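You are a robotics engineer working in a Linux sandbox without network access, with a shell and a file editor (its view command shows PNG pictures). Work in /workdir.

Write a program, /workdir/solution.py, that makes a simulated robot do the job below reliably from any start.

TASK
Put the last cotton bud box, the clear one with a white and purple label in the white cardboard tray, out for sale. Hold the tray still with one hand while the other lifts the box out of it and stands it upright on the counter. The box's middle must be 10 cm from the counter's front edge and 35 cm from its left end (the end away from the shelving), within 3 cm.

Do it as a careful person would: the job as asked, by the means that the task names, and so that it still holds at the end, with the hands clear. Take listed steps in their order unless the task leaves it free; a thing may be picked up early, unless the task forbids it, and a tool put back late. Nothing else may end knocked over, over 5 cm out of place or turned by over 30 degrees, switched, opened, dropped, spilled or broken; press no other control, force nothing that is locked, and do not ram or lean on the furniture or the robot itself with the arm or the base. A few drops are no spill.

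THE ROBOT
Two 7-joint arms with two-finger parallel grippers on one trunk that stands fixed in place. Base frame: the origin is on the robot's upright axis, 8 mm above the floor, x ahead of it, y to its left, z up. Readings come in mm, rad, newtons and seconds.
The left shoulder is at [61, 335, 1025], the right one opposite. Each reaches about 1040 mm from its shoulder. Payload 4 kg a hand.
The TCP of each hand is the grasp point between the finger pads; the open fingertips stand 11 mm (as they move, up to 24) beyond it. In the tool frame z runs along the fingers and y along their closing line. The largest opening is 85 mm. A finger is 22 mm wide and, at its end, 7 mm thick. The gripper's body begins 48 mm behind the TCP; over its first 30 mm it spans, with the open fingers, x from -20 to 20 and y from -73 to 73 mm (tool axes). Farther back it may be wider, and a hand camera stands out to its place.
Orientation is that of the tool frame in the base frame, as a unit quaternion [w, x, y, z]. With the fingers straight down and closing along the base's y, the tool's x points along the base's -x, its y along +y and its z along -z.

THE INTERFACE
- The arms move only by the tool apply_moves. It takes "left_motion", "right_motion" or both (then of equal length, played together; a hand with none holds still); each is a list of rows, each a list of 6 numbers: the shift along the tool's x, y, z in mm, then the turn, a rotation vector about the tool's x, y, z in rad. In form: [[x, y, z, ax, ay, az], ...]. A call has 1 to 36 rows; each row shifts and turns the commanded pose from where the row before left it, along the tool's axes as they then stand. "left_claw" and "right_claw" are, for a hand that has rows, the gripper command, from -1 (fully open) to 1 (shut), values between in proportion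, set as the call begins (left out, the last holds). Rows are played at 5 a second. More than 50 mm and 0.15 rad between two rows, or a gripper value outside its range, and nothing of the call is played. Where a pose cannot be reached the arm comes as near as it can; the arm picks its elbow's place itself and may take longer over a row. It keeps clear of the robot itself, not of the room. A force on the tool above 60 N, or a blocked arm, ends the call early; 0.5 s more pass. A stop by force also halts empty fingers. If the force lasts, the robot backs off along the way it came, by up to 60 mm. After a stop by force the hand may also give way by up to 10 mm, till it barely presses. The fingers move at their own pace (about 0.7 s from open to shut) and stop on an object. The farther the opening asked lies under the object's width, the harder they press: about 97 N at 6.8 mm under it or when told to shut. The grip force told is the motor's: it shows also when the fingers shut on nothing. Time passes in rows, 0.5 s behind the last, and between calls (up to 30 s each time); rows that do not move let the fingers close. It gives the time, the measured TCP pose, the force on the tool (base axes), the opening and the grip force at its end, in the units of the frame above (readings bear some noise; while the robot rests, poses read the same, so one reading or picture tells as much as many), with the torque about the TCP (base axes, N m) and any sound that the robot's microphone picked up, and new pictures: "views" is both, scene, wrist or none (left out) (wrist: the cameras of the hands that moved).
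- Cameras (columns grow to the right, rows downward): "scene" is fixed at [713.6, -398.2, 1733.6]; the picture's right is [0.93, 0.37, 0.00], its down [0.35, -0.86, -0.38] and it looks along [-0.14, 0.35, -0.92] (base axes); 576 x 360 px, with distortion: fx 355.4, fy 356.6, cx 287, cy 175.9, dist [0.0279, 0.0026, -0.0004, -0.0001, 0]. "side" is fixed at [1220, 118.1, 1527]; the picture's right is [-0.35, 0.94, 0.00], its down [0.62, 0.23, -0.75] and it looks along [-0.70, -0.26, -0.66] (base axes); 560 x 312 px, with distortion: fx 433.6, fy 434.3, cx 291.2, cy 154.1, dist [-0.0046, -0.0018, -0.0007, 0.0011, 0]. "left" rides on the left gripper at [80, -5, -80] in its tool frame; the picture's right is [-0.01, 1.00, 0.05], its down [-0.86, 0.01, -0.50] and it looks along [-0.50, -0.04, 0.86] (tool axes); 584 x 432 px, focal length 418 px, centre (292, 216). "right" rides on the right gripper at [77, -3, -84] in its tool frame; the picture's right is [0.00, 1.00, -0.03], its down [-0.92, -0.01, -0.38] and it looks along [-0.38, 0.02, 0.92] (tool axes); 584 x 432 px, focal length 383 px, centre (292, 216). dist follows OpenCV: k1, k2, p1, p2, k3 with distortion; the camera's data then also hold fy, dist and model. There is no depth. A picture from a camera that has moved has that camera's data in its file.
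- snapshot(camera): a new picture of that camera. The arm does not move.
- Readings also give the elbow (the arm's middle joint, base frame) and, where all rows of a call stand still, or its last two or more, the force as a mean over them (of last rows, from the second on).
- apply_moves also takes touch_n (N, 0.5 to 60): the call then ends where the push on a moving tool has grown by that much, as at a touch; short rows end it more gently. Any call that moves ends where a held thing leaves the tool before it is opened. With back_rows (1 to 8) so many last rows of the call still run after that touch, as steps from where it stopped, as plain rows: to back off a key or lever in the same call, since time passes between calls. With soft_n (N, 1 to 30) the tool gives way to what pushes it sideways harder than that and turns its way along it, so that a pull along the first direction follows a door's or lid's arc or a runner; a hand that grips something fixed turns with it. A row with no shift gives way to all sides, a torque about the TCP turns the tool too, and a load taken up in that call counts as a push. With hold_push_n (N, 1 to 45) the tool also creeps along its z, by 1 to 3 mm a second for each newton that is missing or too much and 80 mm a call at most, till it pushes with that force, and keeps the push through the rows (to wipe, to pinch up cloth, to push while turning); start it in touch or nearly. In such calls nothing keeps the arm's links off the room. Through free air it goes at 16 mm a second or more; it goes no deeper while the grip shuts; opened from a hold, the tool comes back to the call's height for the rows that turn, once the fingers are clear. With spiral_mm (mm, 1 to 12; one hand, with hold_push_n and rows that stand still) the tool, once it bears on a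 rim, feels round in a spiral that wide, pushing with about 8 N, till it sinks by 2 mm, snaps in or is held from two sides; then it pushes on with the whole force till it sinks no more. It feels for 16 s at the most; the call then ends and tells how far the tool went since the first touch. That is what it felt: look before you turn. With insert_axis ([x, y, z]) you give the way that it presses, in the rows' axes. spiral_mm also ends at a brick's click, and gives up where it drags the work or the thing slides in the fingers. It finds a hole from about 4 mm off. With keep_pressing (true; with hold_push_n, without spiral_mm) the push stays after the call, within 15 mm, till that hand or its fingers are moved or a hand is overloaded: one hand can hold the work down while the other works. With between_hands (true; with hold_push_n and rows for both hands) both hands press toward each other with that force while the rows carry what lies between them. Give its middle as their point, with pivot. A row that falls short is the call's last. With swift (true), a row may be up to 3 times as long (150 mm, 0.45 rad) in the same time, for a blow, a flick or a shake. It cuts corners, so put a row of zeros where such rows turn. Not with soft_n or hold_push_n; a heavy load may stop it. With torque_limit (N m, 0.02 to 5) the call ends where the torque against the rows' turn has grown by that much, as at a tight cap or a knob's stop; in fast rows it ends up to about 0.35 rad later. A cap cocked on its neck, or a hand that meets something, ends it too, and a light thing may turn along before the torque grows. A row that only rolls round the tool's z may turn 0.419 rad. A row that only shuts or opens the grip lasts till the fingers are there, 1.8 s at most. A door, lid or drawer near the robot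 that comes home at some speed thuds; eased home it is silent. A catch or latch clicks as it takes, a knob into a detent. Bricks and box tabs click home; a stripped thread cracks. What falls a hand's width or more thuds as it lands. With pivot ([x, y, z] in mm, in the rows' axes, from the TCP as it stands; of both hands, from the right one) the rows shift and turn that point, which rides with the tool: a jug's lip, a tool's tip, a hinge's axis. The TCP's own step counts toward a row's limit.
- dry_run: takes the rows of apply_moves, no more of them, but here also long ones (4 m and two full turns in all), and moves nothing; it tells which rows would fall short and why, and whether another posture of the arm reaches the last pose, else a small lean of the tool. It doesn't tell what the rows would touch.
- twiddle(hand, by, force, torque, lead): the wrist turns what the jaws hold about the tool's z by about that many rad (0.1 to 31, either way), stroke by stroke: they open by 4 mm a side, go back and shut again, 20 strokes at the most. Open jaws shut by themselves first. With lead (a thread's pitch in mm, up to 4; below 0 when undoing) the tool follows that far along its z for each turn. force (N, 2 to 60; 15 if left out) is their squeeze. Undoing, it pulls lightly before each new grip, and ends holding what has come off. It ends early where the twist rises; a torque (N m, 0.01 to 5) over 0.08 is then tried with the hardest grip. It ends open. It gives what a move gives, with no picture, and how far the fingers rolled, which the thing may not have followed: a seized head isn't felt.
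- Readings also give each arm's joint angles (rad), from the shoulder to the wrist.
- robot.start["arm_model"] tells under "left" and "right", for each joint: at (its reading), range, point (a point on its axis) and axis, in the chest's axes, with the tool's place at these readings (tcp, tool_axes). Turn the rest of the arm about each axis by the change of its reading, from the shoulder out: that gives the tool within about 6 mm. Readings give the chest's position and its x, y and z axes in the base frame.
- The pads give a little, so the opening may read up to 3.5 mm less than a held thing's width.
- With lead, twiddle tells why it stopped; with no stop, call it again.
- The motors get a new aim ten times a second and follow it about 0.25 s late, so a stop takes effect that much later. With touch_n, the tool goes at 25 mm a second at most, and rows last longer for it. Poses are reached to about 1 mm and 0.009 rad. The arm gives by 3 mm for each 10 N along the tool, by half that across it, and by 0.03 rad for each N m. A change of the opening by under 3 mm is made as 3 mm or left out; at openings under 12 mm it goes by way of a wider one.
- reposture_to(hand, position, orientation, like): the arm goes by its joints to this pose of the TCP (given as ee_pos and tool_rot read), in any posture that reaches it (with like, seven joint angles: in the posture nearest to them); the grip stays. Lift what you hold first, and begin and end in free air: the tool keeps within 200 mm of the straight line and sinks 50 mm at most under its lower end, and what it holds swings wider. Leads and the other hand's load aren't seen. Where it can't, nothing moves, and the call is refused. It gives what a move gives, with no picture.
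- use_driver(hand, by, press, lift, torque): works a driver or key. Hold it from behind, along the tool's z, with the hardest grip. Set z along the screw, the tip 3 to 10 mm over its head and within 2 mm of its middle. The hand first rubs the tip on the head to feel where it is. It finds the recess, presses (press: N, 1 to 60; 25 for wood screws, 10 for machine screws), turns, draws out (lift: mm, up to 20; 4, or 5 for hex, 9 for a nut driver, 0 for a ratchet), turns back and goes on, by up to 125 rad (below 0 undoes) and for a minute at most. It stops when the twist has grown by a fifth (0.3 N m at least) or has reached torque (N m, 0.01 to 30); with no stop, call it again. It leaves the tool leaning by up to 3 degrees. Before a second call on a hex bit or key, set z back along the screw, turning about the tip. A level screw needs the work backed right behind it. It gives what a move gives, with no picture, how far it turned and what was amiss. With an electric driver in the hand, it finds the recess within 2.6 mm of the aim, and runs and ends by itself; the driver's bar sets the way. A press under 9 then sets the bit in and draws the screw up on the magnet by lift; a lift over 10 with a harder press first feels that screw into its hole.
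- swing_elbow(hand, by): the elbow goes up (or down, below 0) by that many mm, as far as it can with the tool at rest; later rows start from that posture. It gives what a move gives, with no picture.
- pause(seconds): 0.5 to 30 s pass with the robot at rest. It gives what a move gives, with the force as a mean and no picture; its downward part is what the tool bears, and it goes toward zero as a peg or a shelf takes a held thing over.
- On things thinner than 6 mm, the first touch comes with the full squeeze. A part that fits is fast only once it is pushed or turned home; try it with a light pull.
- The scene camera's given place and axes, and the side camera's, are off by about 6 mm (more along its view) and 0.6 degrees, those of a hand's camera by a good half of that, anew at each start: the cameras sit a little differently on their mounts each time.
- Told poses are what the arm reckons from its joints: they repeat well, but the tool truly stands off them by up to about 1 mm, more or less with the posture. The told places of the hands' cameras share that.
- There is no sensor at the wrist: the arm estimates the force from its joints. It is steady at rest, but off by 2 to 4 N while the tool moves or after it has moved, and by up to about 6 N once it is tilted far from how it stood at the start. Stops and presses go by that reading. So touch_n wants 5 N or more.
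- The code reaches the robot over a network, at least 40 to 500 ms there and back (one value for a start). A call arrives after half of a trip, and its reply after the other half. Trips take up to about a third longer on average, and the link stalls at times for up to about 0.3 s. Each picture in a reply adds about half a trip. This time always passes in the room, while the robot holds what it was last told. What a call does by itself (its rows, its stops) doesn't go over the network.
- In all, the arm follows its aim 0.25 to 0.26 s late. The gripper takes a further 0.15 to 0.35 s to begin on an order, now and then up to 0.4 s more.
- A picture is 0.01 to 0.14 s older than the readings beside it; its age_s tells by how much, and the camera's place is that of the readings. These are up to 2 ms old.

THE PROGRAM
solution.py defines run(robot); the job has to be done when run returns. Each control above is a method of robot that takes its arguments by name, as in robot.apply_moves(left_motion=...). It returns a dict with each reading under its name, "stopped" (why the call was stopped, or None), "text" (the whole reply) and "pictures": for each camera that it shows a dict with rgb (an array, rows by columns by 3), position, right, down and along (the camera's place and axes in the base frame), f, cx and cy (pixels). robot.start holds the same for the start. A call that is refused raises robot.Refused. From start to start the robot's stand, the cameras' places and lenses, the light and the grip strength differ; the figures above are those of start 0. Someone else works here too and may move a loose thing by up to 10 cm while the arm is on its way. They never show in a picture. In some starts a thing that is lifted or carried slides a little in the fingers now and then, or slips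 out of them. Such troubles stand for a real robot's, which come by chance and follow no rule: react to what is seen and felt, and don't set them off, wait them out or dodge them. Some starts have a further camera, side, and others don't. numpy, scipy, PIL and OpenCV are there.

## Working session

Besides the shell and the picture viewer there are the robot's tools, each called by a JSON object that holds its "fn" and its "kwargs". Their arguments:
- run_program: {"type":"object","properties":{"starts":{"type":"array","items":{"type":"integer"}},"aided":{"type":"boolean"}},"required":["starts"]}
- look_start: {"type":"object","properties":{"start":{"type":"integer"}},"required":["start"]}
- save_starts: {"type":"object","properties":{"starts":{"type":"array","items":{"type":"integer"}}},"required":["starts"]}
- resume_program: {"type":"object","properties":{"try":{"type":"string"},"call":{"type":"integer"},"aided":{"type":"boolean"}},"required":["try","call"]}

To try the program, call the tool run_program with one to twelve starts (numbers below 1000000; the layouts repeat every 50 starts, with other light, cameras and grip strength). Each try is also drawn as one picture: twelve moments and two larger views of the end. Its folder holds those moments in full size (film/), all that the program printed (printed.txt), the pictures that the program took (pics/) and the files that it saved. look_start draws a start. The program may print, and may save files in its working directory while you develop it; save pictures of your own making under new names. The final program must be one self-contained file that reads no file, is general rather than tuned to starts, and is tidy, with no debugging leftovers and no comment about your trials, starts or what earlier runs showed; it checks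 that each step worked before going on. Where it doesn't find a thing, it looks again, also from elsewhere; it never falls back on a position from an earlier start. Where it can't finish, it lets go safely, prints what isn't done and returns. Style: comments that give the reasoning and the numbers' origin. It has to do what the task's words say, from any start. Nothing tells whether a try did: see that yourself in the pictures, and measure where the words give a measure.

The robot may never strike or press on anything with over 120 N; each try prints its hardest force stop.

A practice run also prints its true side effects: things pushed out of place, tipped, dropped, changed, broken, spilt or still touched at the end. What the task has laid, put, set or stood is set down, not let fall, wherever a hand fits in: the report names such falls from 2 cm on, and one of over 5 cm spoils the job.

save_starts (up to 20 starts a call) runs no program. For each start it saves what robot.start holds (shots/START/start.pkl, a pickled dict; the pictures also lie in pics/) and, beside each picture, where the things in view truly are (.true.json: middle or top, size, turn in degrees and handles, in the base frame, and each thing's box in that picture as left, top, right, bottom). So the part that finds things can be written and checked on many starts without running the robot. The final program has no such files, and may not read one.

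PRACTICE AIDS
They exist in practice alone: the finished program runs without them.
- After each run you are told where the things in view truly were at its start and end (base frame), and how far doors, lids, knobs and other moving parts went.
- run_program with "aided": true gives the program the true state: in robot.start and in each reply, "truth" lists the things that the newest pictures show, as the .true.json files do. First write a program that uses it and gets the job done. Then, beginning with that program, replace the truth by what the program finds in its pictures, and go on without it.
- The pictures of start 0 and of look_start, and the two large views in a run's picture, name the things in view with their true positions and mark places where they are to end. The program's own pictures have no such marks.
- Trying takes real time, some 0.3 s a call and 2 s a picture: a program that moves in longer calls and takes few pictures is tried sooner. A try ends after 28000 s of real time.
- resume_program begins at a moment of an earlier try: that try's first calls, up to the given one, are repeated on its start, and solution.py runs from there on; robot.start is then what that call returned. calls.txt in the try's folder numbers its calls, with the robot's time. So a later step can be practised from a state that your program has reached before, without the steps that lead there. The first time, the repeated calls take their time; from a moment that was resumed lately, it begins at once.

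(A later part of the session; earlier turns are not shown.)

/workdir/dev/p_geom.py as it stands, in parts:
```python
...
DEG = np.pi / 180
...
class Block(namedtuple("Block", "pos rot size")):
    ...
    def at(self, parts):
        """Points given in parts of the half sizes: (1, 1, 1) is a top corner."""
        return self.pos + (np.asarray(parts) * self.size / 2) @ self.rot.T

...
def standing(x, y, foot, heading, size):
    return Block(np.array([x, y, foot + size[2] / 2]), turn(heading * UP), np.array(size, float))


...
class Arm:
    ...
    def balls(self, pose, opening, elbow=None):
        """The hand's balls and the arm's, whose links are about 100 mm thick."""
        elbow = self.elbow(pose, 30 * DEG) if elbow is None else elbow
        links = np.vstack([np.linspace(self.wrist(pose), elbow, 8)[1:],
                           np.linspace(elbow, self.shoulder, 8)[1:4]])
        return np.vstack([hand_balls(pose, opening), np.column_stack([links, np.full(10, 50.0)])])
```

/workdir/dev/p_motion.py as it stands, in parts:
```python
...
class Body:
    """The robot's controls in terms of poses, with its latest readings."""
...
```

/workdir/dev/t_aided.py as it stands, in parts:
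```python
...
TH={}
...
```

{"fn": "run_program", "kwargs": {"starts": [12,6,1,2,3,4,5,10], "aided": true}}

```text
start 12: the program ran to its end; ended at 51 s after 42 calls; force stops 0; side effects: the hand isn't clear of display tray; picture: runs/007_start12/film.png
truly, at the start (base frame, mm): display tray middle [797.0, -91.0, 809.0], turned 19.0 degrees; cotton bud box middle [797.0, -91.0, 834.0], turned -71.0 degrees; stocking counter top [1044.0, -97.0, 792.0], turned -83.0 degrees
truly, at the end (base frame, mm): display tray middle [795.0, -91.0, 809.0], turned 19.0 degrees; cotton bud box middle [737.0, 200.0, 830.0], turned -62.0 degrees; stocking counter top [1044.0, -97.0, 792.0], turned -83.0 degrees; labeller hundreds dial middle [951.0, 218.0, 839.0], turned to 30.0 degrees (shut 0.0, open 270.0); counter scale tare button middle [924.0, 303.0, 812.0], slid to -0.0 (shut 0.0, open 2.0); labeller tens dial middle [969.0, 183.0, 839.0], turned to 60.0 degrees (shut 0.0, open 270.0); labeller units dial middle [988.0, 147.0, 839.0], turned to 0.0 degrees (shut 0.0, open 270.0); price labeller middle [1005.0, 134.0, 812.0], turned -63.0 degrees; labels drawer middle [852.0, 4.0, 650.0], slid to 0.0 (shut 0.0, open 383.0); labeller trigger middle [994.0, 68.0, 812.0], turned to -0.0 degrees (shut 0.0, open 15.0); price label roll middle [1036.0, 181.0, 809.0], turned -63.0 degrees; sponge middle [968.0, -462.0, 808.0]; counter scale middle [1003.0, 367.0, 801.0], turned -83.0 degrees; face cream carton middle [895.0, 510.0, 847.0], turned -73.0 degrees; testers drawer middle [779.0, -4.0, 466.0], slid to 71.9 (shut 0.0, open 383.0)
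truly, parts that move: counter scale tare button slides from 0 (shut) to 2 (open) mm: -0 at the start, -0 to -0 on the way, -0 at the end; labeller trigger turns from 0 (shut) to 15 (open) degrees: -0 at the start, -0 to -0 on the way, -0 at the end; labeller hundreds dial turns from 0 (shut) to 270 (open) degrees: 30 at the start, 30 to 30 on the way, 30 at the end; labels drawer slides from 0 (shut) to 383 (open) mm: 0 at the start, 0 to 0 on the way, 0 at the end; labeller units dial turns from 0 (shut) to 270 (open) degrees: 0 at the start, 0 to 0 on the way, 0 at the end; labeller tens dial turns from 0 (shut) to 270 (open) degrees: 60 at the start, 60 to 60 on the way, 60 at the end; print button slides from 0 (shut) to 3 (open) mm: -0 at the start, -0 to -0 on the way, -0 at the end; testers drawer slides from 0 (shut) to 383 (open) mm: 71.9 at the start, 71.9 to 71.9 on the way, 71.9 at the end
left cost 28 2 tilt 52 skew 0 htilt 45 clear 20 38 t 0.6
pinch 2.9 67.7
grip 43.2 35.3
down 3.9 [3.9, 0.6, 0.5]
err [-1.  1. 38.]

start 6: the program ran to its end; ended at 52 s after 42 calls; force stops 0; side effects: the hand isn't clear of display tray; picture: runs/007_start6/film.png
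truly, at the start (base frame, mm): display tray middle [775.0, -174.0, 807.0], turned 0.0 degrees; cotton bud box middle [775.0, -174.0, 832.0], turned -90.0 degrees; stocking counter top [1028.0, -205.0, 790.0], turned -91.0 degrees
truly, at the end (base frame, mm): display tray middle [774.0, -175.0, 807.0], turned 0.0 degrees; cotton bud box middle [804.0, 124.0, 828.0], turned -125.0 degrees; stocking counter top [1028.0, -205.0, 790.0], turned -91.0 degrees; labeller hundreds dial middle [974.0, 129.0, 837.0], turned to 30.0 degrees (shut 0.0, open 270.0); labels drawer middle [852.0, -79.0, 649.0], slid to 0.0 (shut 0.0, open 383.0); counter scale tare button middle [959.0, 207.0, 809.0], slid to -0.0 (shut 0.0, open 2.0); labeller tens dial middle [993.0, 93.0, 837.0], turned to 60.0 degrees (shut 0.0, open 270.0); labeller units dial middle [1011.0, 58.0, 837.0], turned to 0.0 degrees (shut 0.0, open 270.0); price labeller middle [1029.0, 45.0, 810.0], turned -62.0 degrees; labeller trigger middle [1018.0, -22.0, 810.0], turned to -0.0 degrees (shut 0.0, open 15.0); price label roll middle [1059.0, 92.0, 807.0], turned -62.0 degrees; counter scale middle [1049.0, 260.0, 799.0], turned -91.0 degrees; face cream carton middle [962.0, 417.0, 845.0], turned -81.0 degrees; testers drawer middle [850.0, -79.0, 466.0], slid to 0.0 (shut 0.0, open 383.0); print button middle [1186.0, -25.0, 863.0], slid to -0.0 (shut 0.0, open 3.0); rubber stamp middle [1203.0, 167.0, 827.0], turned -88.0 degrees
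truly, parts that move: labels drawer slides from 0 (shut) to 383 (open) mm: 0 at the start, 0 to 0 on the way, 0 at the end; labeller trigger turns from 0 (shut) to 15 (open) degrees: -0 at the start, -0 to -0 on the way, -0 at the end; counter scale tare button slides from 0 (shut) to 2 (open) mm: -0 at the start, -0 to -0 on the way, -0 at the end; labeller units dial turns from 0 (shut) to 270 (open) degrees: 0 at the start, 0 to 0 on the way, 0 at the end; labeller tens dial turns from 0 (shut) to 270 (open) degrees: 60 at the start, 60 to 60 on the way, 60 at the end; labeller hundreds dial turns from 0 (shut) to 270 (open) degrees: 30 at the start, 30 to 30 on the way, 30 at the end; testers drawer slides from 0 (shut) to 383 (open) mm: 0 at the start, 0 to 0 on the way, 0 at the end; print button slides from 0 (shut) to 3 (open) mm: -0 at the start, -0 to -0 on the way, -0 at the end
right cost 38 36 tilt 45 skew -4 htilt 45 clear 16 6 t 1.2
pinch 2.9 76.2
grip 43.2 47.6
carry stopped in row 29 (right hand): the held thing left the tool; the commanded pose is now the measured one
err [38. -7. 38.]

start 1: the program ran to its end; ended at 41 s after 37 calls; force stops 0; side effects: the hand isn't clear of display tray; picture: runs/007_start1/film.png
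truly, at the start (base frame, mm): display tray middle [696.0, -166.0, 809.0], turned -11.0 degrees; cotton bud box middle [696.0, -166.0, 833.0], turned -101.0 degrees; stocking counter top [927.0, -201.0, 792.0], turned -92.0 degrees
truly, at the end (base frame, mm): display tray middle [697.0, -165.0, 809.0], turned -11.0 degrees; cotton bud box middle [697.0, -170.0, 833.0], turned -97.0 degrees; stocking counter top [927.0, -201.0, 792.0], turned -92.0 degrees; labeller trigger middle [907.0, -26.0, 812.0], turned to -0.0 degrees (shut 0.0, open 15.0); labeller units dial middle [920.0, 51.0, 838.0], turned to 0.0 degrees (shut 0.0, open 270.0); price labeller middle [933.0, 34.0, 812.0], turned -76.0 degrees; labeller tens dial middle [911.0, 89.0, 838.0], turned to 60.0 degrees (shut 0.0, open 270.0); labeller hundreds dial middle [901.0, 127.0, 838.0], turned to 30.0 degrees (shut 0.0, open 270.0); price label roll middle [973.0, 72.0, 809.0], turned -76.0 degrees; print button middle [1082.0, -22.0, 864.0], slid to -0.0 (shut 0.0, open 3.0); sponge middle [838.0, -581.0, 808.0]; counter scale tare button middle [860.0, 207.0, 810.0], slid to -0.0 (shut 0.0, open 2.0)
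truly, parts that move: labeller trigger turns from 0 (shut) to 15 (open) degrees: -0 at the start, -0 to -0 on the way, -0 at the end; labels drawer slides from 0 (shut) to 373 (open) mm: 0 at the start, 0 to 0 on the way, 0 at the end; counter scale tare button slides from 0 (shut) to 2 (open) mm: -0 at the start, -0 to -0 on the way, -0 at the end; labeller units dial turns from 0 (shut) to 270 (open) degrees: 0 at the start, 0 to 0 on the way, 0 at the end; labeller tens dial turns from 0 (shut) to 270 (open) degrees: 60 at the start, 60 to 60 on the way, 60 at the end; labeller hundreds dial turns from 0 (shut) to 270 (open) degrees: 30 at the start, 30 to 30 on the way, 30 at the end; print button slides from 0 (shut) to 3 (open) mm: -0 at the start, -0 to -0 on the way, -0 at the end; scanner power switch slides from 0 (shut) to 14 (open) mm: 13.7 at the start, 13.7 to 13.7 on the way, 13.7 at the end
left cost 36 1 tilt 45 skew 8 htilt 45 clear 37 44 t 1.2
pinch 3.0 30.5
grip 47.4 65.0
lift stopped in row 5 (left hand): the held thing left the tool; the commanded pose is now the measured one
err [  17. -292.   42.]

start 2: the program ran to its end; ended at 44 s after 38 calls; force stops 0; side effects: the hand isn't clear of shelf buds; cotton bud box was let fall 4 cm into its place; picture: runs/007_start2/film.png
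truly, at the start (base frame, mm): display tray middle [733.0, -238.0, 837.0], turned -14.0 degrees; cotton bud box middle [733.0, -238.0, 862.0], turned -104.0 degrees; stocking counter top [972.0, -293.0, 819.0], turned -95.0 degrees
truly, at the end (base frame, mm): display tray middle [733.0, -238.0, 837.0], turned -14.0 degrees; cotton bud box middle [733.0, -231.0, 862.0], turned -99.0 degrees; stocking counter top [972.0, -293.0, 819.0], turned -95.0 degrees; labels drawer middle [752.0, -148.0, 674.0], slid to 50.4 (shut 0.0, open 388.0); labeller trigger middle [964.0, -114.0, 840.0], turned to -0.0 degrees (shut 0.0, open 15.0); labeller units dial middle [960.0, -33.0, 868.0], turned to 0.0 degrees (shut 0.0, open 270.0); labeller tens dial middle [942.0, 3.0, 868.0], turned to 60.0 degrees (shut 0.0, open 270.0); price labeller middle [977.0, -47.0, 840.0], turned -64.0 degrees; labeller hundreds dial middle [924.0, 40.0, 868.0], turned to 30.0 degrees (shut 0.0, open 270.0); price label roll middle [1009.0, 0.0, 837.0], turned -64.0 degrees; counter scale tare button middle [935.0, 134.0, 839.0], slid to -0.0 (shut 0.0, open 2.0); print button middle [1143.0, -117.0, 894.0], slid to -0.0 (shut 0.0, open 3.0); counter scale middle [1024.0, 183.0, 829.0], turned -95.0 degrees; sponge middle [829.0, -653.0, 836.0]
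truly, parts that move: labels drawer slides from 0 (shut) to 388 (open) mm: 50.4 at the start, 50.4 to 50.4 on the way, 50.4 at the end; labeller trigger turns from 0 (shut) to 15 (open) degrees: -0 at the start, -0 to -0 on the way, -0 at the end; labeller units dial turns from 0 (shut) to 270 (open) degrees: 0 at the start, 0 to 0 on the way, 0 at the end; labeller tens dial turns from 0 (shut) to 270 (open) degrees: 60 at the start, 60 to 60 on the way, 60 at the end; labeller hundreds dial turns from 0 (shut) to 270 (open) degrees: 30 at the start, 30 to 30 on the way, 30 at the end; counter scale tare button slides from 0 (shut) to 2 (open) mm: -0 at the start, -0 to -0 on the way, -0 at the end; print button slides from 0 (shut) to 3 (open) mm: -0 at the start, -0 to -0 on the way, -0 at the end
right cost 20 15 tilt 37 skew 0 htilt 45 clear 19 30 t 0.8
pinch 3.2 89.3
grip 43.6 54.3
lift stopped in row 5 (right hand): the held thing left the tool; the commanded pose is now the measured one
err [   3. -300.   44.]

start 3: the program ran to its end; ended at 61 s after 43 calls; force stops 0; side effects: the hand isn't clear of display tray; picture: runs/007_start3/film.png
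truly, at the start (base frame, mm): display tray middle [688.0, -163.0, 823.0], turned -21.0 degrees; cotton bud box middle [688.0, -163.0, 848.0], turned -111.0 degrees; stocking counter top [928.0, -222.0, 806.0], turned -95.0 degrees
truly, at the end (base frame, mm): display tray middle [688.0, -163.0, 823.0], turned -21.0 degrees; cotton bud box middle [687.0, 137.0, 844.0], turned -121.0 degrees; stocking counter top [928.0, -222.0, 806.0], turned -95.0 degrees; labeller hundreds dial middle [874.0, 118.0, 854.0], turned to 30.0 degrees (shut 0.0, open 270.0); labels drawer middle [706.0, -79.0, 661.0], slid to 52.3 (shut 0.0, open 387.0); labeller trigger middle [913.0, -36.0, 826.0], turned to -0.0 degrees (shut 0.0, open 15.0); labeller tens dial middle [892.0, 81.0, 854.0], turned to 60.0 degrees (shut 0.0, open 270.0); labeller units dial middle [909.0, 45.0, 854.0], turned to 0.0 degrees (shut 0.0, open 270.0); price labeller middle [927.0, 31.0, 826.0], turned -64.0 degrees; counter scale tare button middle [887.0, 205.0, 826.0], slid to -0.0 (shut 0.0, open 2.0); price label roll middle [959.0, 78.0, 824.0], turned -64.0 degrees; counter scale middle [977.0, 255.0, 815.0], turned -95.0 degrees; label printer middle [1143.0, -9.0, 842.0], turned -95.0 degrees
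truly, parts that move: labeller trigger turns from 0 (shut) to 15 (open) degrees: -0 at the start, -0 to -0 on the way, -0 at the end; labels drawer slides from 0 (shut) to 387 (open) mm: 52.3 at the start, 52.3 to 52.3 on the way, 52.3 at the end; labeller units dial turns from 0 (shut) to 270 (open) degrees: 0 at the start, 0 to 0 on the way, 0 at the end; labeller tens dial turns from 0 (shut) to 270 (open) degrees: 60 at the start, 60 to 60 on the way, 60 at the end; labeller hundreds dial turns from 0 (shut) to 270 (open) degrees: 30 at the start, 30 to 30 on the way, 30 at the end; counter scale tare button slides from 0 (shut) to 2 (open) mm: -0 at the start, -0 to -0 on the way, -0 at the end
right cost 32 20 tilt 37 skew 0 htilt 55 clear 20 22 t 1.5
pinch 2.9 89.2
grip 43.7 56.5
down 4.6 [1.2, 0.5, 0.4]
err [ 0. -1. 38.]

start 4: the program ran to its end; ended at 52 s after 42 calls; force stops 0; side effects: the hand isn't clear of display tray; picture: runs/007_start4/film.png
truly, at the start (base frame, mm): display tray middle [743.0, -274.0, 801.0], turned 8.0 degrees; cotton bud box middle [743.0, -274.0, 825.0], turned -82.0 degrees; stocking counter top [987.0, -339.0, 783.0], turned -97.0 degrees
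truly, at the end (base frame, mm): display tray middle [753.0, -344.0, 801.0], turned 8.0 degrees; cotton bud box middle [762.0, 20.0, 821.0], turned -50.0 degrees; stocking counter top [987.0, -339.0, 783.0], turned -97.0 degrees; labeller hundreds dial middle [971.0, -10.0, 830.0], turned to 30.0 degrees (shut 0.0, open 270.0); counter scale tare button middle [968.0, 84.0, 802.0], slid to -0.0 (shut 0.0, open 2.0); labeller tens dial middle [982.0, -48.0, 830.0], turned to 60.0 degrees (shut 0.0, open 270.0); labeller units dial middle [993.0, -87.0, 830.0], turned to 0.0 degrees (shut 0.0, open 270.0); price labeller middle [1007.0, -103.0, 803.0], turned -74.0 degrees; labels drawer middle [825.0, -196.0, 642.0], slid to 0.0 (shut 0.0, open 381.0); labeller trigger middle [983.0, -166.0, 803.0], turned to -0.0 degrees (shut 0.0, open 15.0); price label roll middle [1046.0, -63.0, 801.0], turned -74.0 degrees; counter scale middle [1054.0, 125.0, 792.0], turned -97.0 degrees; sponge middle [863.0, -718.0, 799.0]
truly, parts that move: labeller trigger turns from 0 (shut) to 15 (open) degrees: -0 at the start, -0 to -0 on the way, -0 at the end; labels drawer slides from 0 (shut) to 381 (open) mm: 0 at the start, 0 to 0 on the way, 0 at the end; labeller units dial turns from 0 (shut) to 270 (open) degrees: 0 at the start, 0 to 0 on the way, 0 at the end; labeller tens dial turns from 0 (shut) to 270 (open) degrees: 60 at the start, 60 to 60 on the way, 60 at the end; labeller hundreds dial turns from 0 (shut) to 270 (open) degrees: 30 at the start, 30 to 30 on the way, 30 at the end; counter scale tare button slides from 0 (shut) to 2 (open) mm: -0 at the start, -0 to -0 on the way, -0 at the end; print button slides from 0 (shut) to 3 (open) mm: -0 at the start, -0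 to -0 on the way, -0 at the end
left cost 48 8 tilt 52 skew 12 htilt 45 clear 36 26 t 0.2
pinch 2.7 51.1
grip 43.2 32.1
down -1.7 [2.4, -0.4, 3.8]
err [-1.  0. 38.]

start 5: the program ran to its end; ended at 67 s after 43 calls; force stops 0; side effects: the hand isn't clear of display tray; picture: runs/007_start5/film.png
truly, at the start (base frame, mm): display tray middle [778.0, -218.0, 800.0], turned -21.0 degrees; cotton bud box middle [778.0, -218.0, 824.0], turned -111.0 degrees; stocking counter top [1006.0, -260.0, 783.0], turned -96.0 degrees
truly, at the end (base frame, mm): display tray middle [778.0, -218.0, 800.0], turned -21.0 degrees; cotton bud box middle [782.0, 80.0, 820.0], turned -121.0 degrees; stocking counter top [1006.0, -260.0, 783.0], turned -96.0 degrees; labeller trigger middle [945.0, -49.0, 803.0], turned to -0.0 degrees (shut 0.0, open 15.0); labels drawer middle [798.0, -115.0, 643.0], slid to 48.6 (shut 0.0, open 374.0); counter scale tare button middle [978.0, 154.0, 803.0], slid to -0.0 (shut 0.0, open 2.0); labeller units dial middle [1012.0, -9.0, 829.0], turned to 0.0 degrees (shut 0.0, open 270.0); price labeller middle [1009.0, -30.0, 803.0], turned -126.0 degrees; labeller tens dial middle [1035.0, 23.0, 829.0], turned to 60.0 degrees (shut 0.0, open 270.0); price label roll middle [1063.0, -36.0, 800.0], turned -126.0 degrees; labeller hundreds dial middle [1059.0, 55.0, 829.0], turned to 30.0 degrees (shut 0.0, open 270.0); counter scale middle [1069.0, 197.0, 792.0], turned -96.0 degrees; face cream carton middle [998.0, 358.0, 837.0], turned -86.0 degrees; label printer middle [1221.0, -63.0, 818.0], turned -96.0 degrees; rubber stamp middle [1210.0, 92.0, 820.0], turned -93.0 degrees
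truly, parts that move: labeller trigger turns from 0 (shut) to 15 (open) degrees: -0 at the start, -0 to -0 on the way, -0 at the end; labels drawer slides from 0 (shut) to 374 (open) mm: 48.6 at the start, 48.6 to 48.6 on the way, 48.6 at the end; labeller units dial turns from 0 (shut) to 270 (open) degrees: 0 at the start, 0 to 0 on the way, 0 at the end; labeller tens dial turns from 0 (shut) to 270 (open) degrees: 60 at the start, 60 to 60 on the way, 60 at the end; counter scale tare button slides from 0 (shut) to 2 (open) mm: -0 at the start, -0 to -0 on the way, -0 at the end; labeller hundreds dial turns from 0 (shut) to 270 (open) degrees: 30 at the start, 30 to 30 on the way, 30 at the end
right cost 39 32 tilt 37 skew 0 htilt 55 clear 17 13 t 0.5
pinch 2.7 81.2
grip 42.0 73.2
down -3.8 [-1.7, 0.7, 0.7]
err [ 1. -1. 38.]

start 10: the program ran to its end; ended at 63 s after 43 calls; force stops 0; side effects: the hand isn't clear of display tray; picture: runs/007_start10/film.png
truly, at the start (base frame, mm): display tray middle [766.0, -142.0, 839.0], turned 18.0 degrees; cotton bud box middle [777.0, -145.0, 864.0], turned -89.0 degrees; stocking counter top [1026.0, -168.0, 821.0], turned -89.0 degrees
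truly, at the end (base frame, mm): display tray middle [767.0, -143.0, 839.0], turned 18.0 degrees; cotton bud box middle [859.0, -15.0, 860.0], turned -118.0 degrees; stocking counter top [1026.0, -168.0, 821.0], turned -89.0 degrees; labeller tens dial middle [976.0, 113.0, 869.0], turned to 60.0 degrees (shut 0.0, open 270.0); labeller hundreds dial middle [951.0, 145.0, 869.0], turned to 30.0 degrees (shut 0.0, open 270.0); labeller units dial middle [1001.0, 81.0, 869.0], turned to 0.0 degrees (shut 0.0, open 270.0); price labeller middle [1021.0, 72.0, 842.0], turned -52.0 degrees; labeller trigger middle [1023.0, 3.0, 842.0], turned to -0.0 degrees (shut 0.0, open 15.0); labels drawer middle [844.0, -47.0, 677.0], slid to 0.0 (shut 0.0, open 386.0); price label roll middle [1043.0, 124.0, 839.0], turned -52.0 degrees; counter scale tare button middle [944.0, 250.0, 840.0], slid to -0.0 (shut 0.0, open 2.0); counter scale middle [1030.0, 309.0, 830.0], turned -89.0 degrees; label printer middle [1220.0, 63.0, 858.0], turned -89.0 degrees; testers drawer middle [842.0, -47.0, 489.0], slid to 0.0 (shut 0.0, open 386.0)
truly, parts that move: counter scale tare button slides from 0 (shut) to 2 (open) mm: -0 at the start, -0 to -0 on the way, -0 at the end; labels drawer slides from 0 (shut) to 386 (open) mm: 0 at the start, 0 to 0 on the way, 0 at the end; labeller trigger turns from 0 (shut) to 15 (open) degrees: -0 at the start, -0 to -0 on the way, -0 at the end; labeller units dial turns from 0 (shut) to 270 (open) degrees: 0 at the start, 0 to 0 on the way, 0 at the end; labeller tens dial turns from 0 (shut) to 270 (open) degrees: 60 at the start, 60 to 60 on the way, 60 at the end; labeller hundreds dial turns from 0 (shut) to 270 (open) degrees: 30 at the start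, 30 to 30 on the way, 30 at the end; testers drawer slides from 0 (shut) to 386 (open) mm: 0 at the start, 0 to 0 on the way, 0 at the end
right cost 31 5 tilt 45 skew -4 htilt 55 clear 20 35 t 1.3
pinch 3.1 21.5
grip 45.5 25.8
carry None
down 16.9 [1.1, -2.5, -2.8]
err [ 110. -180.   38.]
```

```bash
cd /workdir; for s in 12 1 2 10; do echo == $s; grep -v snapshot runs/007_start$s/log.txt | grep -A5 -E "claw=0\.(0|1)" | grep -v "claw=0.34" | head -5| sed 's/apply_moves//; s/; the commanded.*one//' | cut -c1-260; done; echo; grep "## tray" runs/007_start4/log.txt | cut -c1-300 | sed -n 2p; grep -h "!!" runs/007*/log.txt | grep -v "left the tool" | sed 's/.*!!/!!/' | sort | uniq -c | head
python3 - <<'E'
import pickle,numpy as np
for s in (12,3,4,5,10):
  r=pickle.load(open(f'/workdir/runs/007_start{s}/rec.pkl','rb'))
  for n,k,q in r:
    if k.get('touch_n')==5: print(s,q['left_elbow'],q['left_joint angles'],q['right_elbow'],q['right_joint angles'],q['stopped'])
E
```

```text
== 12
20 t=29.0  left_motion=2 left_claw=0.12 | l [796.9, -90.3, 875.3] F[2.9, -0.6, 0.8] w43.2 g35.3 ##  box ([796.0, -91.0, 834.0], -71.0, 0)
24 t=32.4  left_motion=5 | l [796.7, -91.4, 918.3] F[2.8, -0.2, 0.0] w43.2 g34.9 ##  box ([796.0, -93.0, 877.0], -71.0, 0)
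28 t=39.0  left_motion=23 | l [739.3, 199.3, 884.4] F[3.6, 0.1, 0.5] w42.8 g35.2 ##  box ([740.0, 196.0, 839.0], -61.0, 5)
32 t=42.6  left_motion=16 touch_n=5 | l [739.2, 198.7, 879.3] F[3.9, 0.6, 0.5] w42.8 g34.6 !! stopped in row 8 (left hand): the force on the tool changed by as much as was asked; the commanded pose now lies on the row's line, as far along as the tool got ##  b
33 t=44.4  left_motion=2 left_claw=-1.0 | l [739.3, 198.8, 879.5] F[4.0, -1.3, 0.4] w85.1 g0.1 ##  box ([737.0, 200.0, 830.0], -62.0, 0)
== 1
20 t=28.9  left_motion=2 left_claw=0.14 | l [696.0, -165.9, 871.3] F[-1.2, -0.7, 0.1] w47.4 g65.0 ##  box ([697.0, -165.0, 834.0], -100.0, 1)
24 t=31.5  left_motion=5 | l [696.1, -165.9, 913.0] F[-1.5, 0.3, -0.7] w36.6 g0.1 !! stopped in row 5 (left hand): the held thing left the tool ##  box ([697.0, -170.0, 833.0], -97.0, 0)
28 t=34.6  left_motion=2 left_claw=-1.0 | l [696.1, -165.9, 913.4] F[-1.6, -0.2, -0.8] w85.1 g0.1
29 t=35.7  left_motion=2 | l [695.9, -159.2, 964.9] F[-1.7, 0.4, 0.0] w85.1 g0.0
34 t=39.5  right_motion=1 | r [624.2, -213.8, 861.1] F[0.9, 1.8, -0.1] w28.1 g0.1
== 2
21 t=32.7  right_motion=2 right_claw=0.09 | r [733.7, -238.2, 896.9] F[-1.2, -3.1, 1.4] w43.6 g54.3
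25 t=35.6  right_motion=5 | r [733.2, -238.1, 940.6] F[0.4, -1.5, 1.3] w39.6 g1.6 !! stopped in row 5 (right hand): the held thing left the tool ##  box ([733.0, -231.0, 862.0], -99.0, 0)
29 t=38.3  right_motion=2 right_claw=-1.0 | r [733.2, -238.2, 940.5] F[0.5, -1.5, 1.2] w85.1 g0.0
30 t=39.4  right_motion=2 | r [731.5, -243.4, 993.7] F[0.9, -2.3, 1.2] w85.1 g0.0
35 t=42.8  left_motion=1 | l [725.9, -137.3, 889.4] F[2.5, -0.3, -1.0] w28.1 g0.0
== 10
21 t=37.8  right_motion=2 right_claw=0.09 | r [777.0, -143.9, 902.2] F[0.1, -1.1, -1.7] w45.5 g25.8 ##  box ([777.0, -146.0, 864.0], -90.0, 0)
25 t=41.5  right_motion=5 | r [777.2, -145.2, 945.4] F[0.2, -2.6, -3.4] w45.5 g25.7 ##  box ([778.0, -147.0, 907.0], -90.0, 0)
29 t=47.3  right_motion=25 | r [842.6, 12.0, 944.0] F[0.9, -3.0, -3.8] w45.5 g26.1 !! right hand out of reach, approached as far as the arm can: row 14 (row 14: joint 1 at its end (1 is at the shoulder); short by 16.0 mm and 0.0 rad) ##  box ([842.0, 10.0, 906
33 t=53.1  right_motion=16 touch_n=5 | r [841.8, 11.5, 918.9] F[1.1, -2.5, -2.8] w45.5 g25.3 ##  box ([842.0, 9.0, 881.0], -120.0, 0)
34 t=55.0  right_motion=2 right_claw=-1.0 | r [841.9, 11.8, 919.3] F[1.1, -2.6, -2.0] w85.0 g0.0 ##  box ([859.0, -15.0, 860.0], -118.0, 0)

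28 t=40.1 apply_moves left_motion=22 | l [761.6, 21.0, 876.1] F[3.3, -0.1, 2.4] w43.2 g32.0 ## tray ([743.0, -275.0, 801.0], 8.0, 0) ##  box ([762.0, 21.0, 833.0], -50.0, 1)
      1 !! left hand out of reach, approached as far as the arm can: row 1
      1 !! right hand out of reach, approached as far as the arm can: row 14 (row 14: joint 1 at its end (1 is at the shoulder); short by 16.0 mm and 0.0 rad) ##  box ([842.0, 10.0, 906.0], -120.0, 0)
      1 !! stopped in row 11 (left hand): the force on the tool changed by as much as was asked; the commanded pose now lies on the row's line, as far along as the tool got ## tray ([743.0, -274.0, 801.0], 8.0, 0) ##  box ([762.0, 20.0, 821.0], -50.0, 0)
      1 !! stopped in row 14 (right hand): the force on the tool changed by as much as was asked; the commanded pose now lies on the row's line, as far along as the tool got ##  box ([782.0, 80.0, 821.0], -121.0, 1)
      1 !! stopped in row 7 (right hand): the force on the tool changed by as much as was asked; the commanded pose now lies on the row's line, as far along as the tool got ##  box ([688.0, 139.0, 848.0], -121.0, 4)
      1 !! stopped in row 8 (left hand): the force on the tool changed by as much as was asked; the commanded pose now lies on the row's line, as far along as the tool got ##  box ([740.0, 196.0, 834.0], -61.0, 4)
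12 [370.8, 572.8, 1172.0] [-0.641, 1.227, -1.112, 1.365, 0.284, 0.541, 1.079] [394.9, -350.9, 1279.2] [-0.045, 0.927, -0.297, 1.517, -0.525, -0.054, 0.829] stopped in row 8 (left hand): the force on the tool changed by as much as was asked; the commanded pose now lies on the row's line, as far along as the tool got
3 [479.9, 337.2, 1045.1] [0.01, 1.536, -1.478, 1.613, -0.648, -1.258, 1.679] [406.2, -246.1, 1249.0] [0.255, 1.016, -0.634, 1.101, 0.386, 0.56, 0.295] stopped in row 7 (right hand): the force on the tool changed by as much as was asked; the commanded pose now lies on the row's line, as far along as the tool got
4 [423.0, 398.1, 1226.7] [-0.166, 1.08, -0.752, 1.415, 0.03, 0.091, 0.836] [407.1, -564.1, 1071.0] [-0.571, 1.477, -1.23, 0.611, 0.456, 1.585, 1.747] stopped in row 11 (left hand): the force on the tool changed by as much as was asked; the commanded pose now lies on the row's line, as far along as the tool got
5 [476.1, 265.9, 1043.1] [0.178, 1.543, -1.37, 1.147, -0.737, -0.965, 1.803] [433.1, -241.1, 1196.9] [0.248, 1.154, -0.412, 0.794, -0.042, 0.705, 0.731] stopped in row 14 (right hand): the force on the tool changed by as much as was asked; the commanded pose now lies on the row's line, as far along as the tool got
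10 [166.9, -76.9, 1042.9] [1.342, 1.511, 1.541, 1.145, -0.887, 0.771, -0.775] [471.0, -358.9, 1109.8] [3.042, -1.382, 1.676, 0.738, 1.052, 0.913, 0.457] None
```

```bash
cd /workdir; tail -7 runs/007_start4/log.txt | cut -c1-200; cat dev/p_geom.py dev/p_motion.py > dev/lib.py; python3 - <<'E'
import pickle,sys,numpy as np
sys.path.insert(0,'dev');from lib import *
for d in ('006_start0','007_start3','007_start5','007_start6'):
  r=pickle.load(open(f'runs/{d}/rec.pkl','rb'))
  class R: start=r[0][2]
  b=Body(R);o=[]
  for n,k,q in r:
    if 'left_elbow' in q:
        b.now=q;A,B=b.balls('left'),b.balls('right');D=cdist(A[:,:3],B[:,:3])-A[:,3:]-B[:,3]
        o.append((int(D.min()),*map(int,np.unravel_index(D.argmin(),D.shape))))
  print(d,o[4:])
r=pickle.load(open(f'runs/007_start10/rec.pkl','rb'))
for n,k,q in r[:11]:
    if 'left_elbow' in q: print(q['right_ee_pos'],q['right_joint angles'],q['left_joint angles'])
E
```

```text
36 t=None snapshot camera=right
37 t=None snapshot camera=scene
38 t=50.0 apply_moves right_motion=2 right_claw=0.34 | r [689.8, -342.6, 823.4] F[-1.1, 1.7, 0.4] w28.1 g0.0
39 t=51.0 apply_moves right_motion=1 | r [690.0, -343.2, 852.0] F[-0.1, 1.5, 0.8] w28.1 g0.2
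40 t=None snapshot camera=left ## tray ([750.0, -318.0, 801.0], 8.0, 0)
41 t=None snapshot camera=right ## tray ([753.0, -344.0, 801.0], 8.0, 0)
42 t=None snapshot camera=scene
006_start0 [(41, 8, 12), (42, 8, 12), (55, 20, 12), (55, 20, 12), (22, 8, 12), (25, 7, 12), (38, 20, 12), (20, 24, 24), (16, 24, 24), (15, 24, 24), (40, 18, 23), (41, 18, 23), (25, 24, 24)]
007_start3 [(42, 8, 12), (42, 8, 12), (55, 8, 12), (58, 8, 12), (22, 20, 18), (22, 20, 18), (40, 20, 15), (34, 24, 24), (31, 24, 24), (31, 24, 24), (56, 25, 23), (57, 25, 23), (40, 24, 23)]
007_start5 [(40, 8, 12), (40, 8, 12), (55, 8, 12), (56, 20, 12), (19, 20, 18), (20, 20, 18), (36, 20, 15), (36, 24, 24), (28, 24, 24), (27, 24, 24), (52, 18, 23), (52, 18, 23), (36, 25, 24)]
007_start6 [(39, 8, 12), (38, 8, 12), (49, 8, 12), (51, 8, 12), (20, 7, 12), (27, 7, 12), (37, 20, 15), (16, 27, 29), (16, 27, 29), (46, 27, 29), (46, 27, 29), (26, 27, 29)]
[398.1, -230.4, 1159.0] [2.286, -0.415, 1.47, 1.429, 0.419, 1.74, 2.389] [-0.03, 0.333, -0.702, 1.375, 0.211, 1.513, 2.487]
[702.4, -158.5, 1026.6] [2.948, -0.632, 2.395, 1.319, 0.595, 0.888, -0.368] [-0.099, 0.408, 0.108, 1.452, -0.087, 0.799, 0.079]
[684.1, -218.8, 991.7] [2.342, -0.834, 1.923, 1.674, 0.604, 0.487, 0.307] [0.126, 0.621, -0.48, 1.588, -0.126, 0.157, 0.506]
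[684.2, -218.8, 991.8] [2.342, -0.834, 1.923, 1.674, 0.604, 0.489, 0.307] [0.129, 0.621, -0.476, 1.588, -0.126, 0.159, 0.504]
[776.2, -171.2, 948.7] [2.854, -1.365, 1.688, 0.426, 0.613, 1.534, 1.339] [1.323, 1.339, 1.342, 1.145, -0.564, 0.702, -0.899]
```

```bash
cd /workdir; python3 - <<'E'
import pickle,sys,numpy as np,cv2
for i in range(36):
    d=pickle.load(open(f'shots/{i}/start.pkl','rb'))
    for h in('left','right'):
        q=d[h+'_joint angles']
        if abs(q[0])>.6 or q[1]<0.05 or abs(q[2])>1.1 or abs(q[4])>.6 or q[6]<2: print(i,h,q,d[h+'_ee_pos'])
P=np.array([[*pickle.load(open(f'shots/{i}/start.pkl','rb'))['left_ee_pos'],*pickle.load(open(f'shots/{i}/start.pkl','rb'))['right_ee_pos']] for i in range(36)]);print(P.min(0),P.max(0))
F=[]
for i in range(36):
    d=pickle.load(open(f'shots/{i}/start.pkl','rb'))
    for h in('left','right'):
        p=d['pictures'][h];F.append([*(p['position']-d[h+'_ee_pos']),p['along'][0],p['f'],*p['rgb'].shape[:2],p['f']/p['rgb'].shape[0],'dist' in p])
print(np.min(F,0).round(2),np.max(F,0).round(2))
ims=[]
for s in (1,2,3,4,5,6,10,12):
    r=pickle.load(open(f'runs/007_start{s}/rec.pkl','rb'))
    L=[q['pictures'][k['camera']] for n,k,q in r if n=='snapshot' and k['camera']!='scene']
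    for j in (1,2,5 if s not in(1,4,12) else 4):
        ims.append(cv2.resize(cv2.imdecode(L[j]['rgb'],1)[:,:,::-1],(320,240),interpolation=cv2.INTER_AREA))
cv2.imwrite('dev/sheet.png',np.vstack([np.hstack(ims[j:j+6]) for j in range(0,24,6)]))
E
```

```text
2 right [2.094, -0.639, 1.302, 1.478, 0.632, 1.805, 2.454] [424.3, -340.3, 1133.4]
3 right [-0.757, 0.311, -1.374, 1.538, 0.307, 1.541, 2.524] [395.1, -235.4, 1110.8]
4 right [-0.96, 0.468, -1.471, 1.517, 0.464, 1.574, 2.646] [430.1, -331.4, 1097.7]
6 right [-0.634, 0.532, -1.288, 1.456, 0.51, 1.527, 2.505] [471.8, -269.8, 1070.6]
9 right [2.304, -0.487, 1.454, 1.587, 0.483, 1.609, 2.299] [400.7, -225.8, 1106.2]
10 right [2.286, -0.415, 1.47, 1.429, 0.419, 1.74, 2.389] [398.1, -230.4, 1159.0]
14 right [2.185, -0.483, 1.606, 1.475, 0.485, 1.637, 2.601] [445.6, -312.0, 1115.1]
15 left [0.621, 0.176, -0.047, 1.285, 0.009, 1.681, 2.475] [364.1, 93.4, 1164.0]
15 right [-0.794, 0.368, -1.524, 1.428, 0.37, 1.688, 2.461] [392.5, -240.1, 1149.1]
19 right [-0.565, 0.545, -1.203, 1.506, 0.51, 1.438, 2.487] [478.9, -257.4, 1040.2]
21 right [2.166, -0.569, 1.232, 1.618, 0.541, 1.709, 2.234] [379.6, -259.7, 1120.0]
23 left [2.344, -0.691, 1.461, 1.487, 0.695, 1.705, 2.339] [464.3, 283.5, 1089.6]
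23 right [0.604, 0.143, -0.033, 1.342, 0.005, 1.655, 2.503] [360.7, -108.3, 1158.6]
24 right [2.276, -0.445, 1.442, 1.485, 0.445, 1.702, 2.356] [398.1, -231.5, 1142.1]
27 right [-0.562, 0.379, -1.297, 1.503, 0.365, 1.534, 2.416] [411.8, -204.7, 1099.2]
28 right [-0.909, 0.606, -1.569, 1.59, 0.607, 1.553, 2.47] [437.9, -322.3, 1063.0]
31 right [-0.644, 0.375, -1.374, 1.484, 0.367, 1.581, 2.431] [405.6, -216.8, 1114.5]
34 left [2.389, -0.627, 1.634, 1.531, 0.625, 1.566, 2.395] [472.2, 268.4, 1062.0]
35 left [0.602, 0.211, -0.108, 1.194, 0.023, 1.737, 2.438] [367.0, 78.8, 1179.0]
[ 358.8   78.8 1046.3  349.6 -340.3 1040.2] [ 506.6  283.5 1179.   517.6 -108.3 1174.1]
[-8.570e+01 -6.900e+00  7.860e+01  3.500e-01  3.576e+02  4.320e+02
  5.840e+02  8.300e-01  0.000e+00] [-7.460e+01  5.400e+00  8.630e+01  5.100e-01  4.521e+02  4.320e+02
  5.840e+02  1.050e+00  0.000e+00]
```

View /workdir/dev/sheet.png

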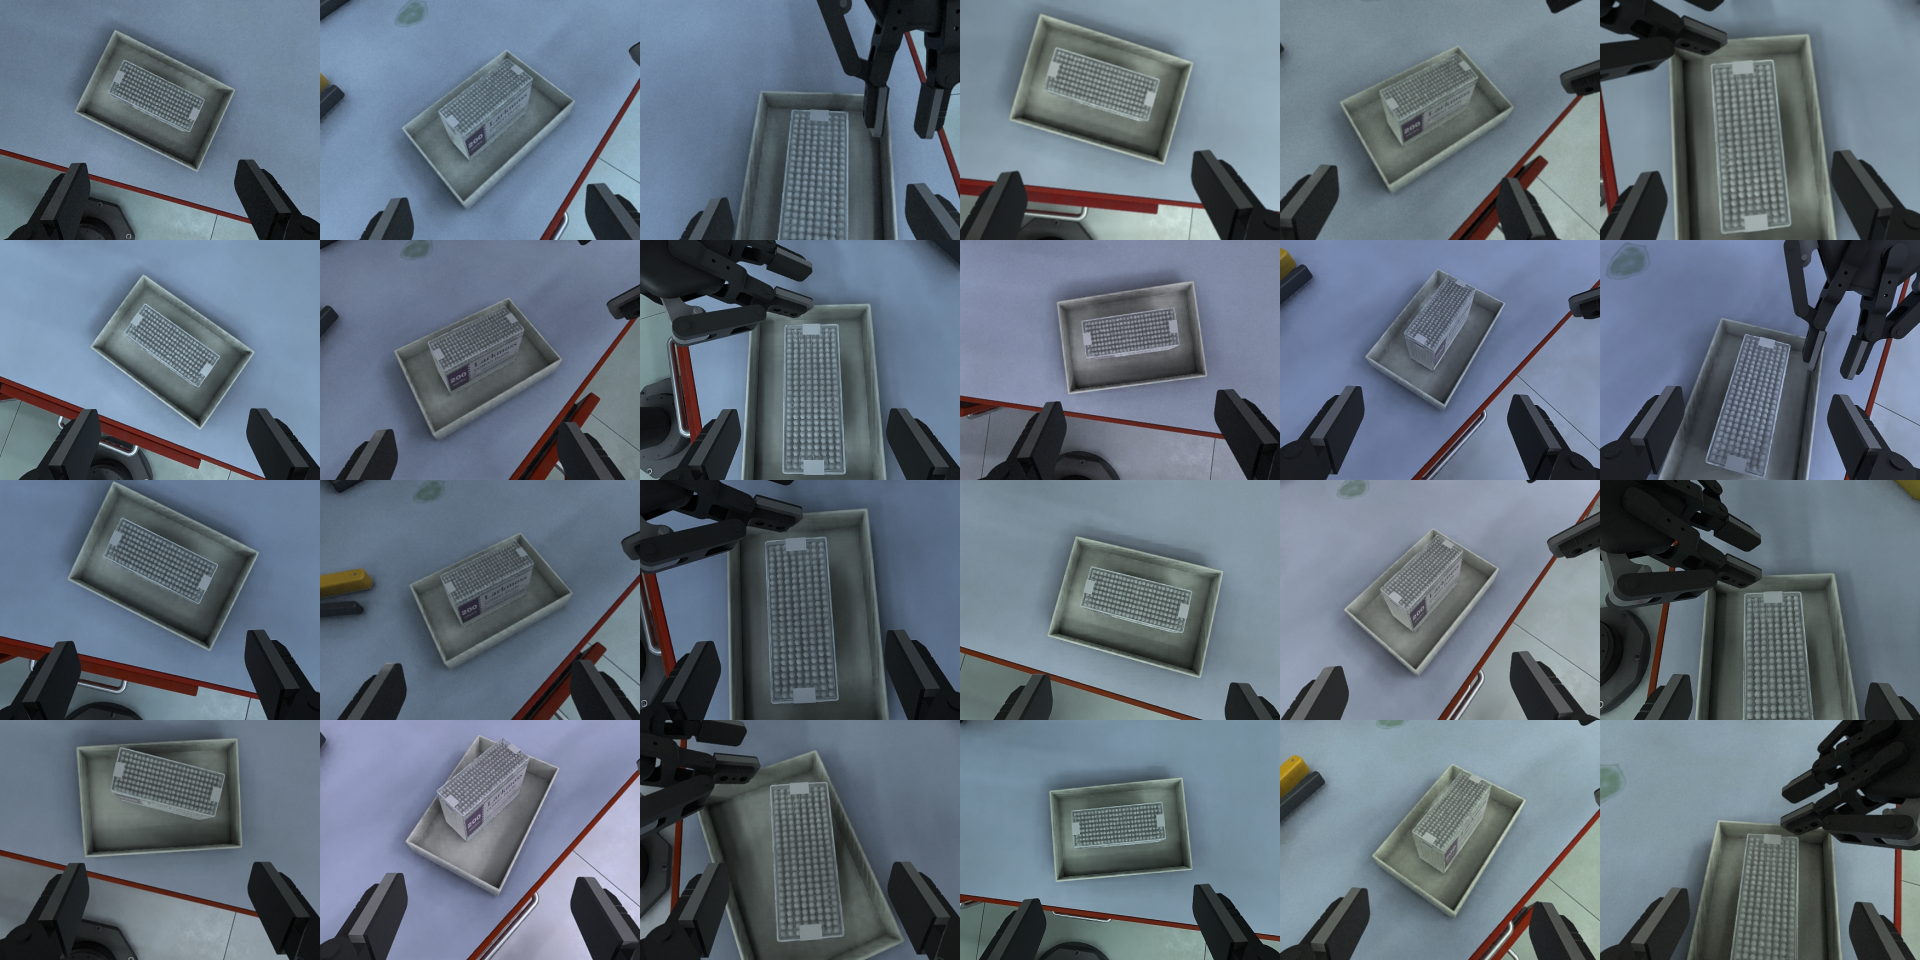

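```bash
cd /workdir; cat > dev/data.py <<'E'
import pickle,numpy as np,cv2
def load(d):
    """-> list of dict(call,cam,pic,now,truth)"""
    r=pickle.load(open(d+'/rec.pkl','rb'));out=[];TH={};now=None
    for i,(n,k,q) in enumerate(r):
        if isinstance(q,str): continue
        if 'left_ee_pos' in q: now=q
        for t in q.get('truth') or []: TH[t['name']]=t
        for c,p in q['pictures'].items():
            out.append(dict(call=i,cam=c,pic={**p,'rgb':cv2.imdecode(p['rgb'],1)},now=now,truth=dict(TH)))
    return out,r
E
python3 - <<'E'
import sys;sys.path.insert(0,'dev')
from lib import *;from data import *
rows=[]
for s in (1,2,10,6):
    V,_=load(f'runs/007_start{s}');V=[v for v in V if v['call']>0 and v['cam']!='scene'][1:6];row=[]
    for v in V:
        x=v['truth']['cotton bud box'];b=standing(*x['centre'][:2],x['foot_top_z'][0],x['yaw']*DEG,x['size']);p=v['pic']
        U,W=np.meshgrid(np.arange(-70,70,.4),np.arange(-38,38,.4))
        P=b.at([0,0,1])+U[...,None]*b.rot[:,0]-W[...,None]*b.rot[:,1]-p['position']
        z=P@p['along'];im=cv2.remap(p['rgb'],(p['cx']+p['f']*(P@p['right'])/z).astype('f4'),(p['cy']+p['f']*(P@p['down'])/z).astype('f4'),1)
        im=np.clip((im.astype(float)-50)*1.8,0,255).astype('u1')
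        for a in(-1,1):
            for c in(-1,1):cv2.circle(im,(int((70+a*b.size[0]/2)/.4),int((38+c*b.size[1]/2)/.4)),1,(255,0,0),-1)
        row.append(im[:,:,::-1])
    rows.append(np.hstack(row))
cv2.imwrite('dev/sheet.png',np.vstack(rows))
E
```

```text
(no output)
```

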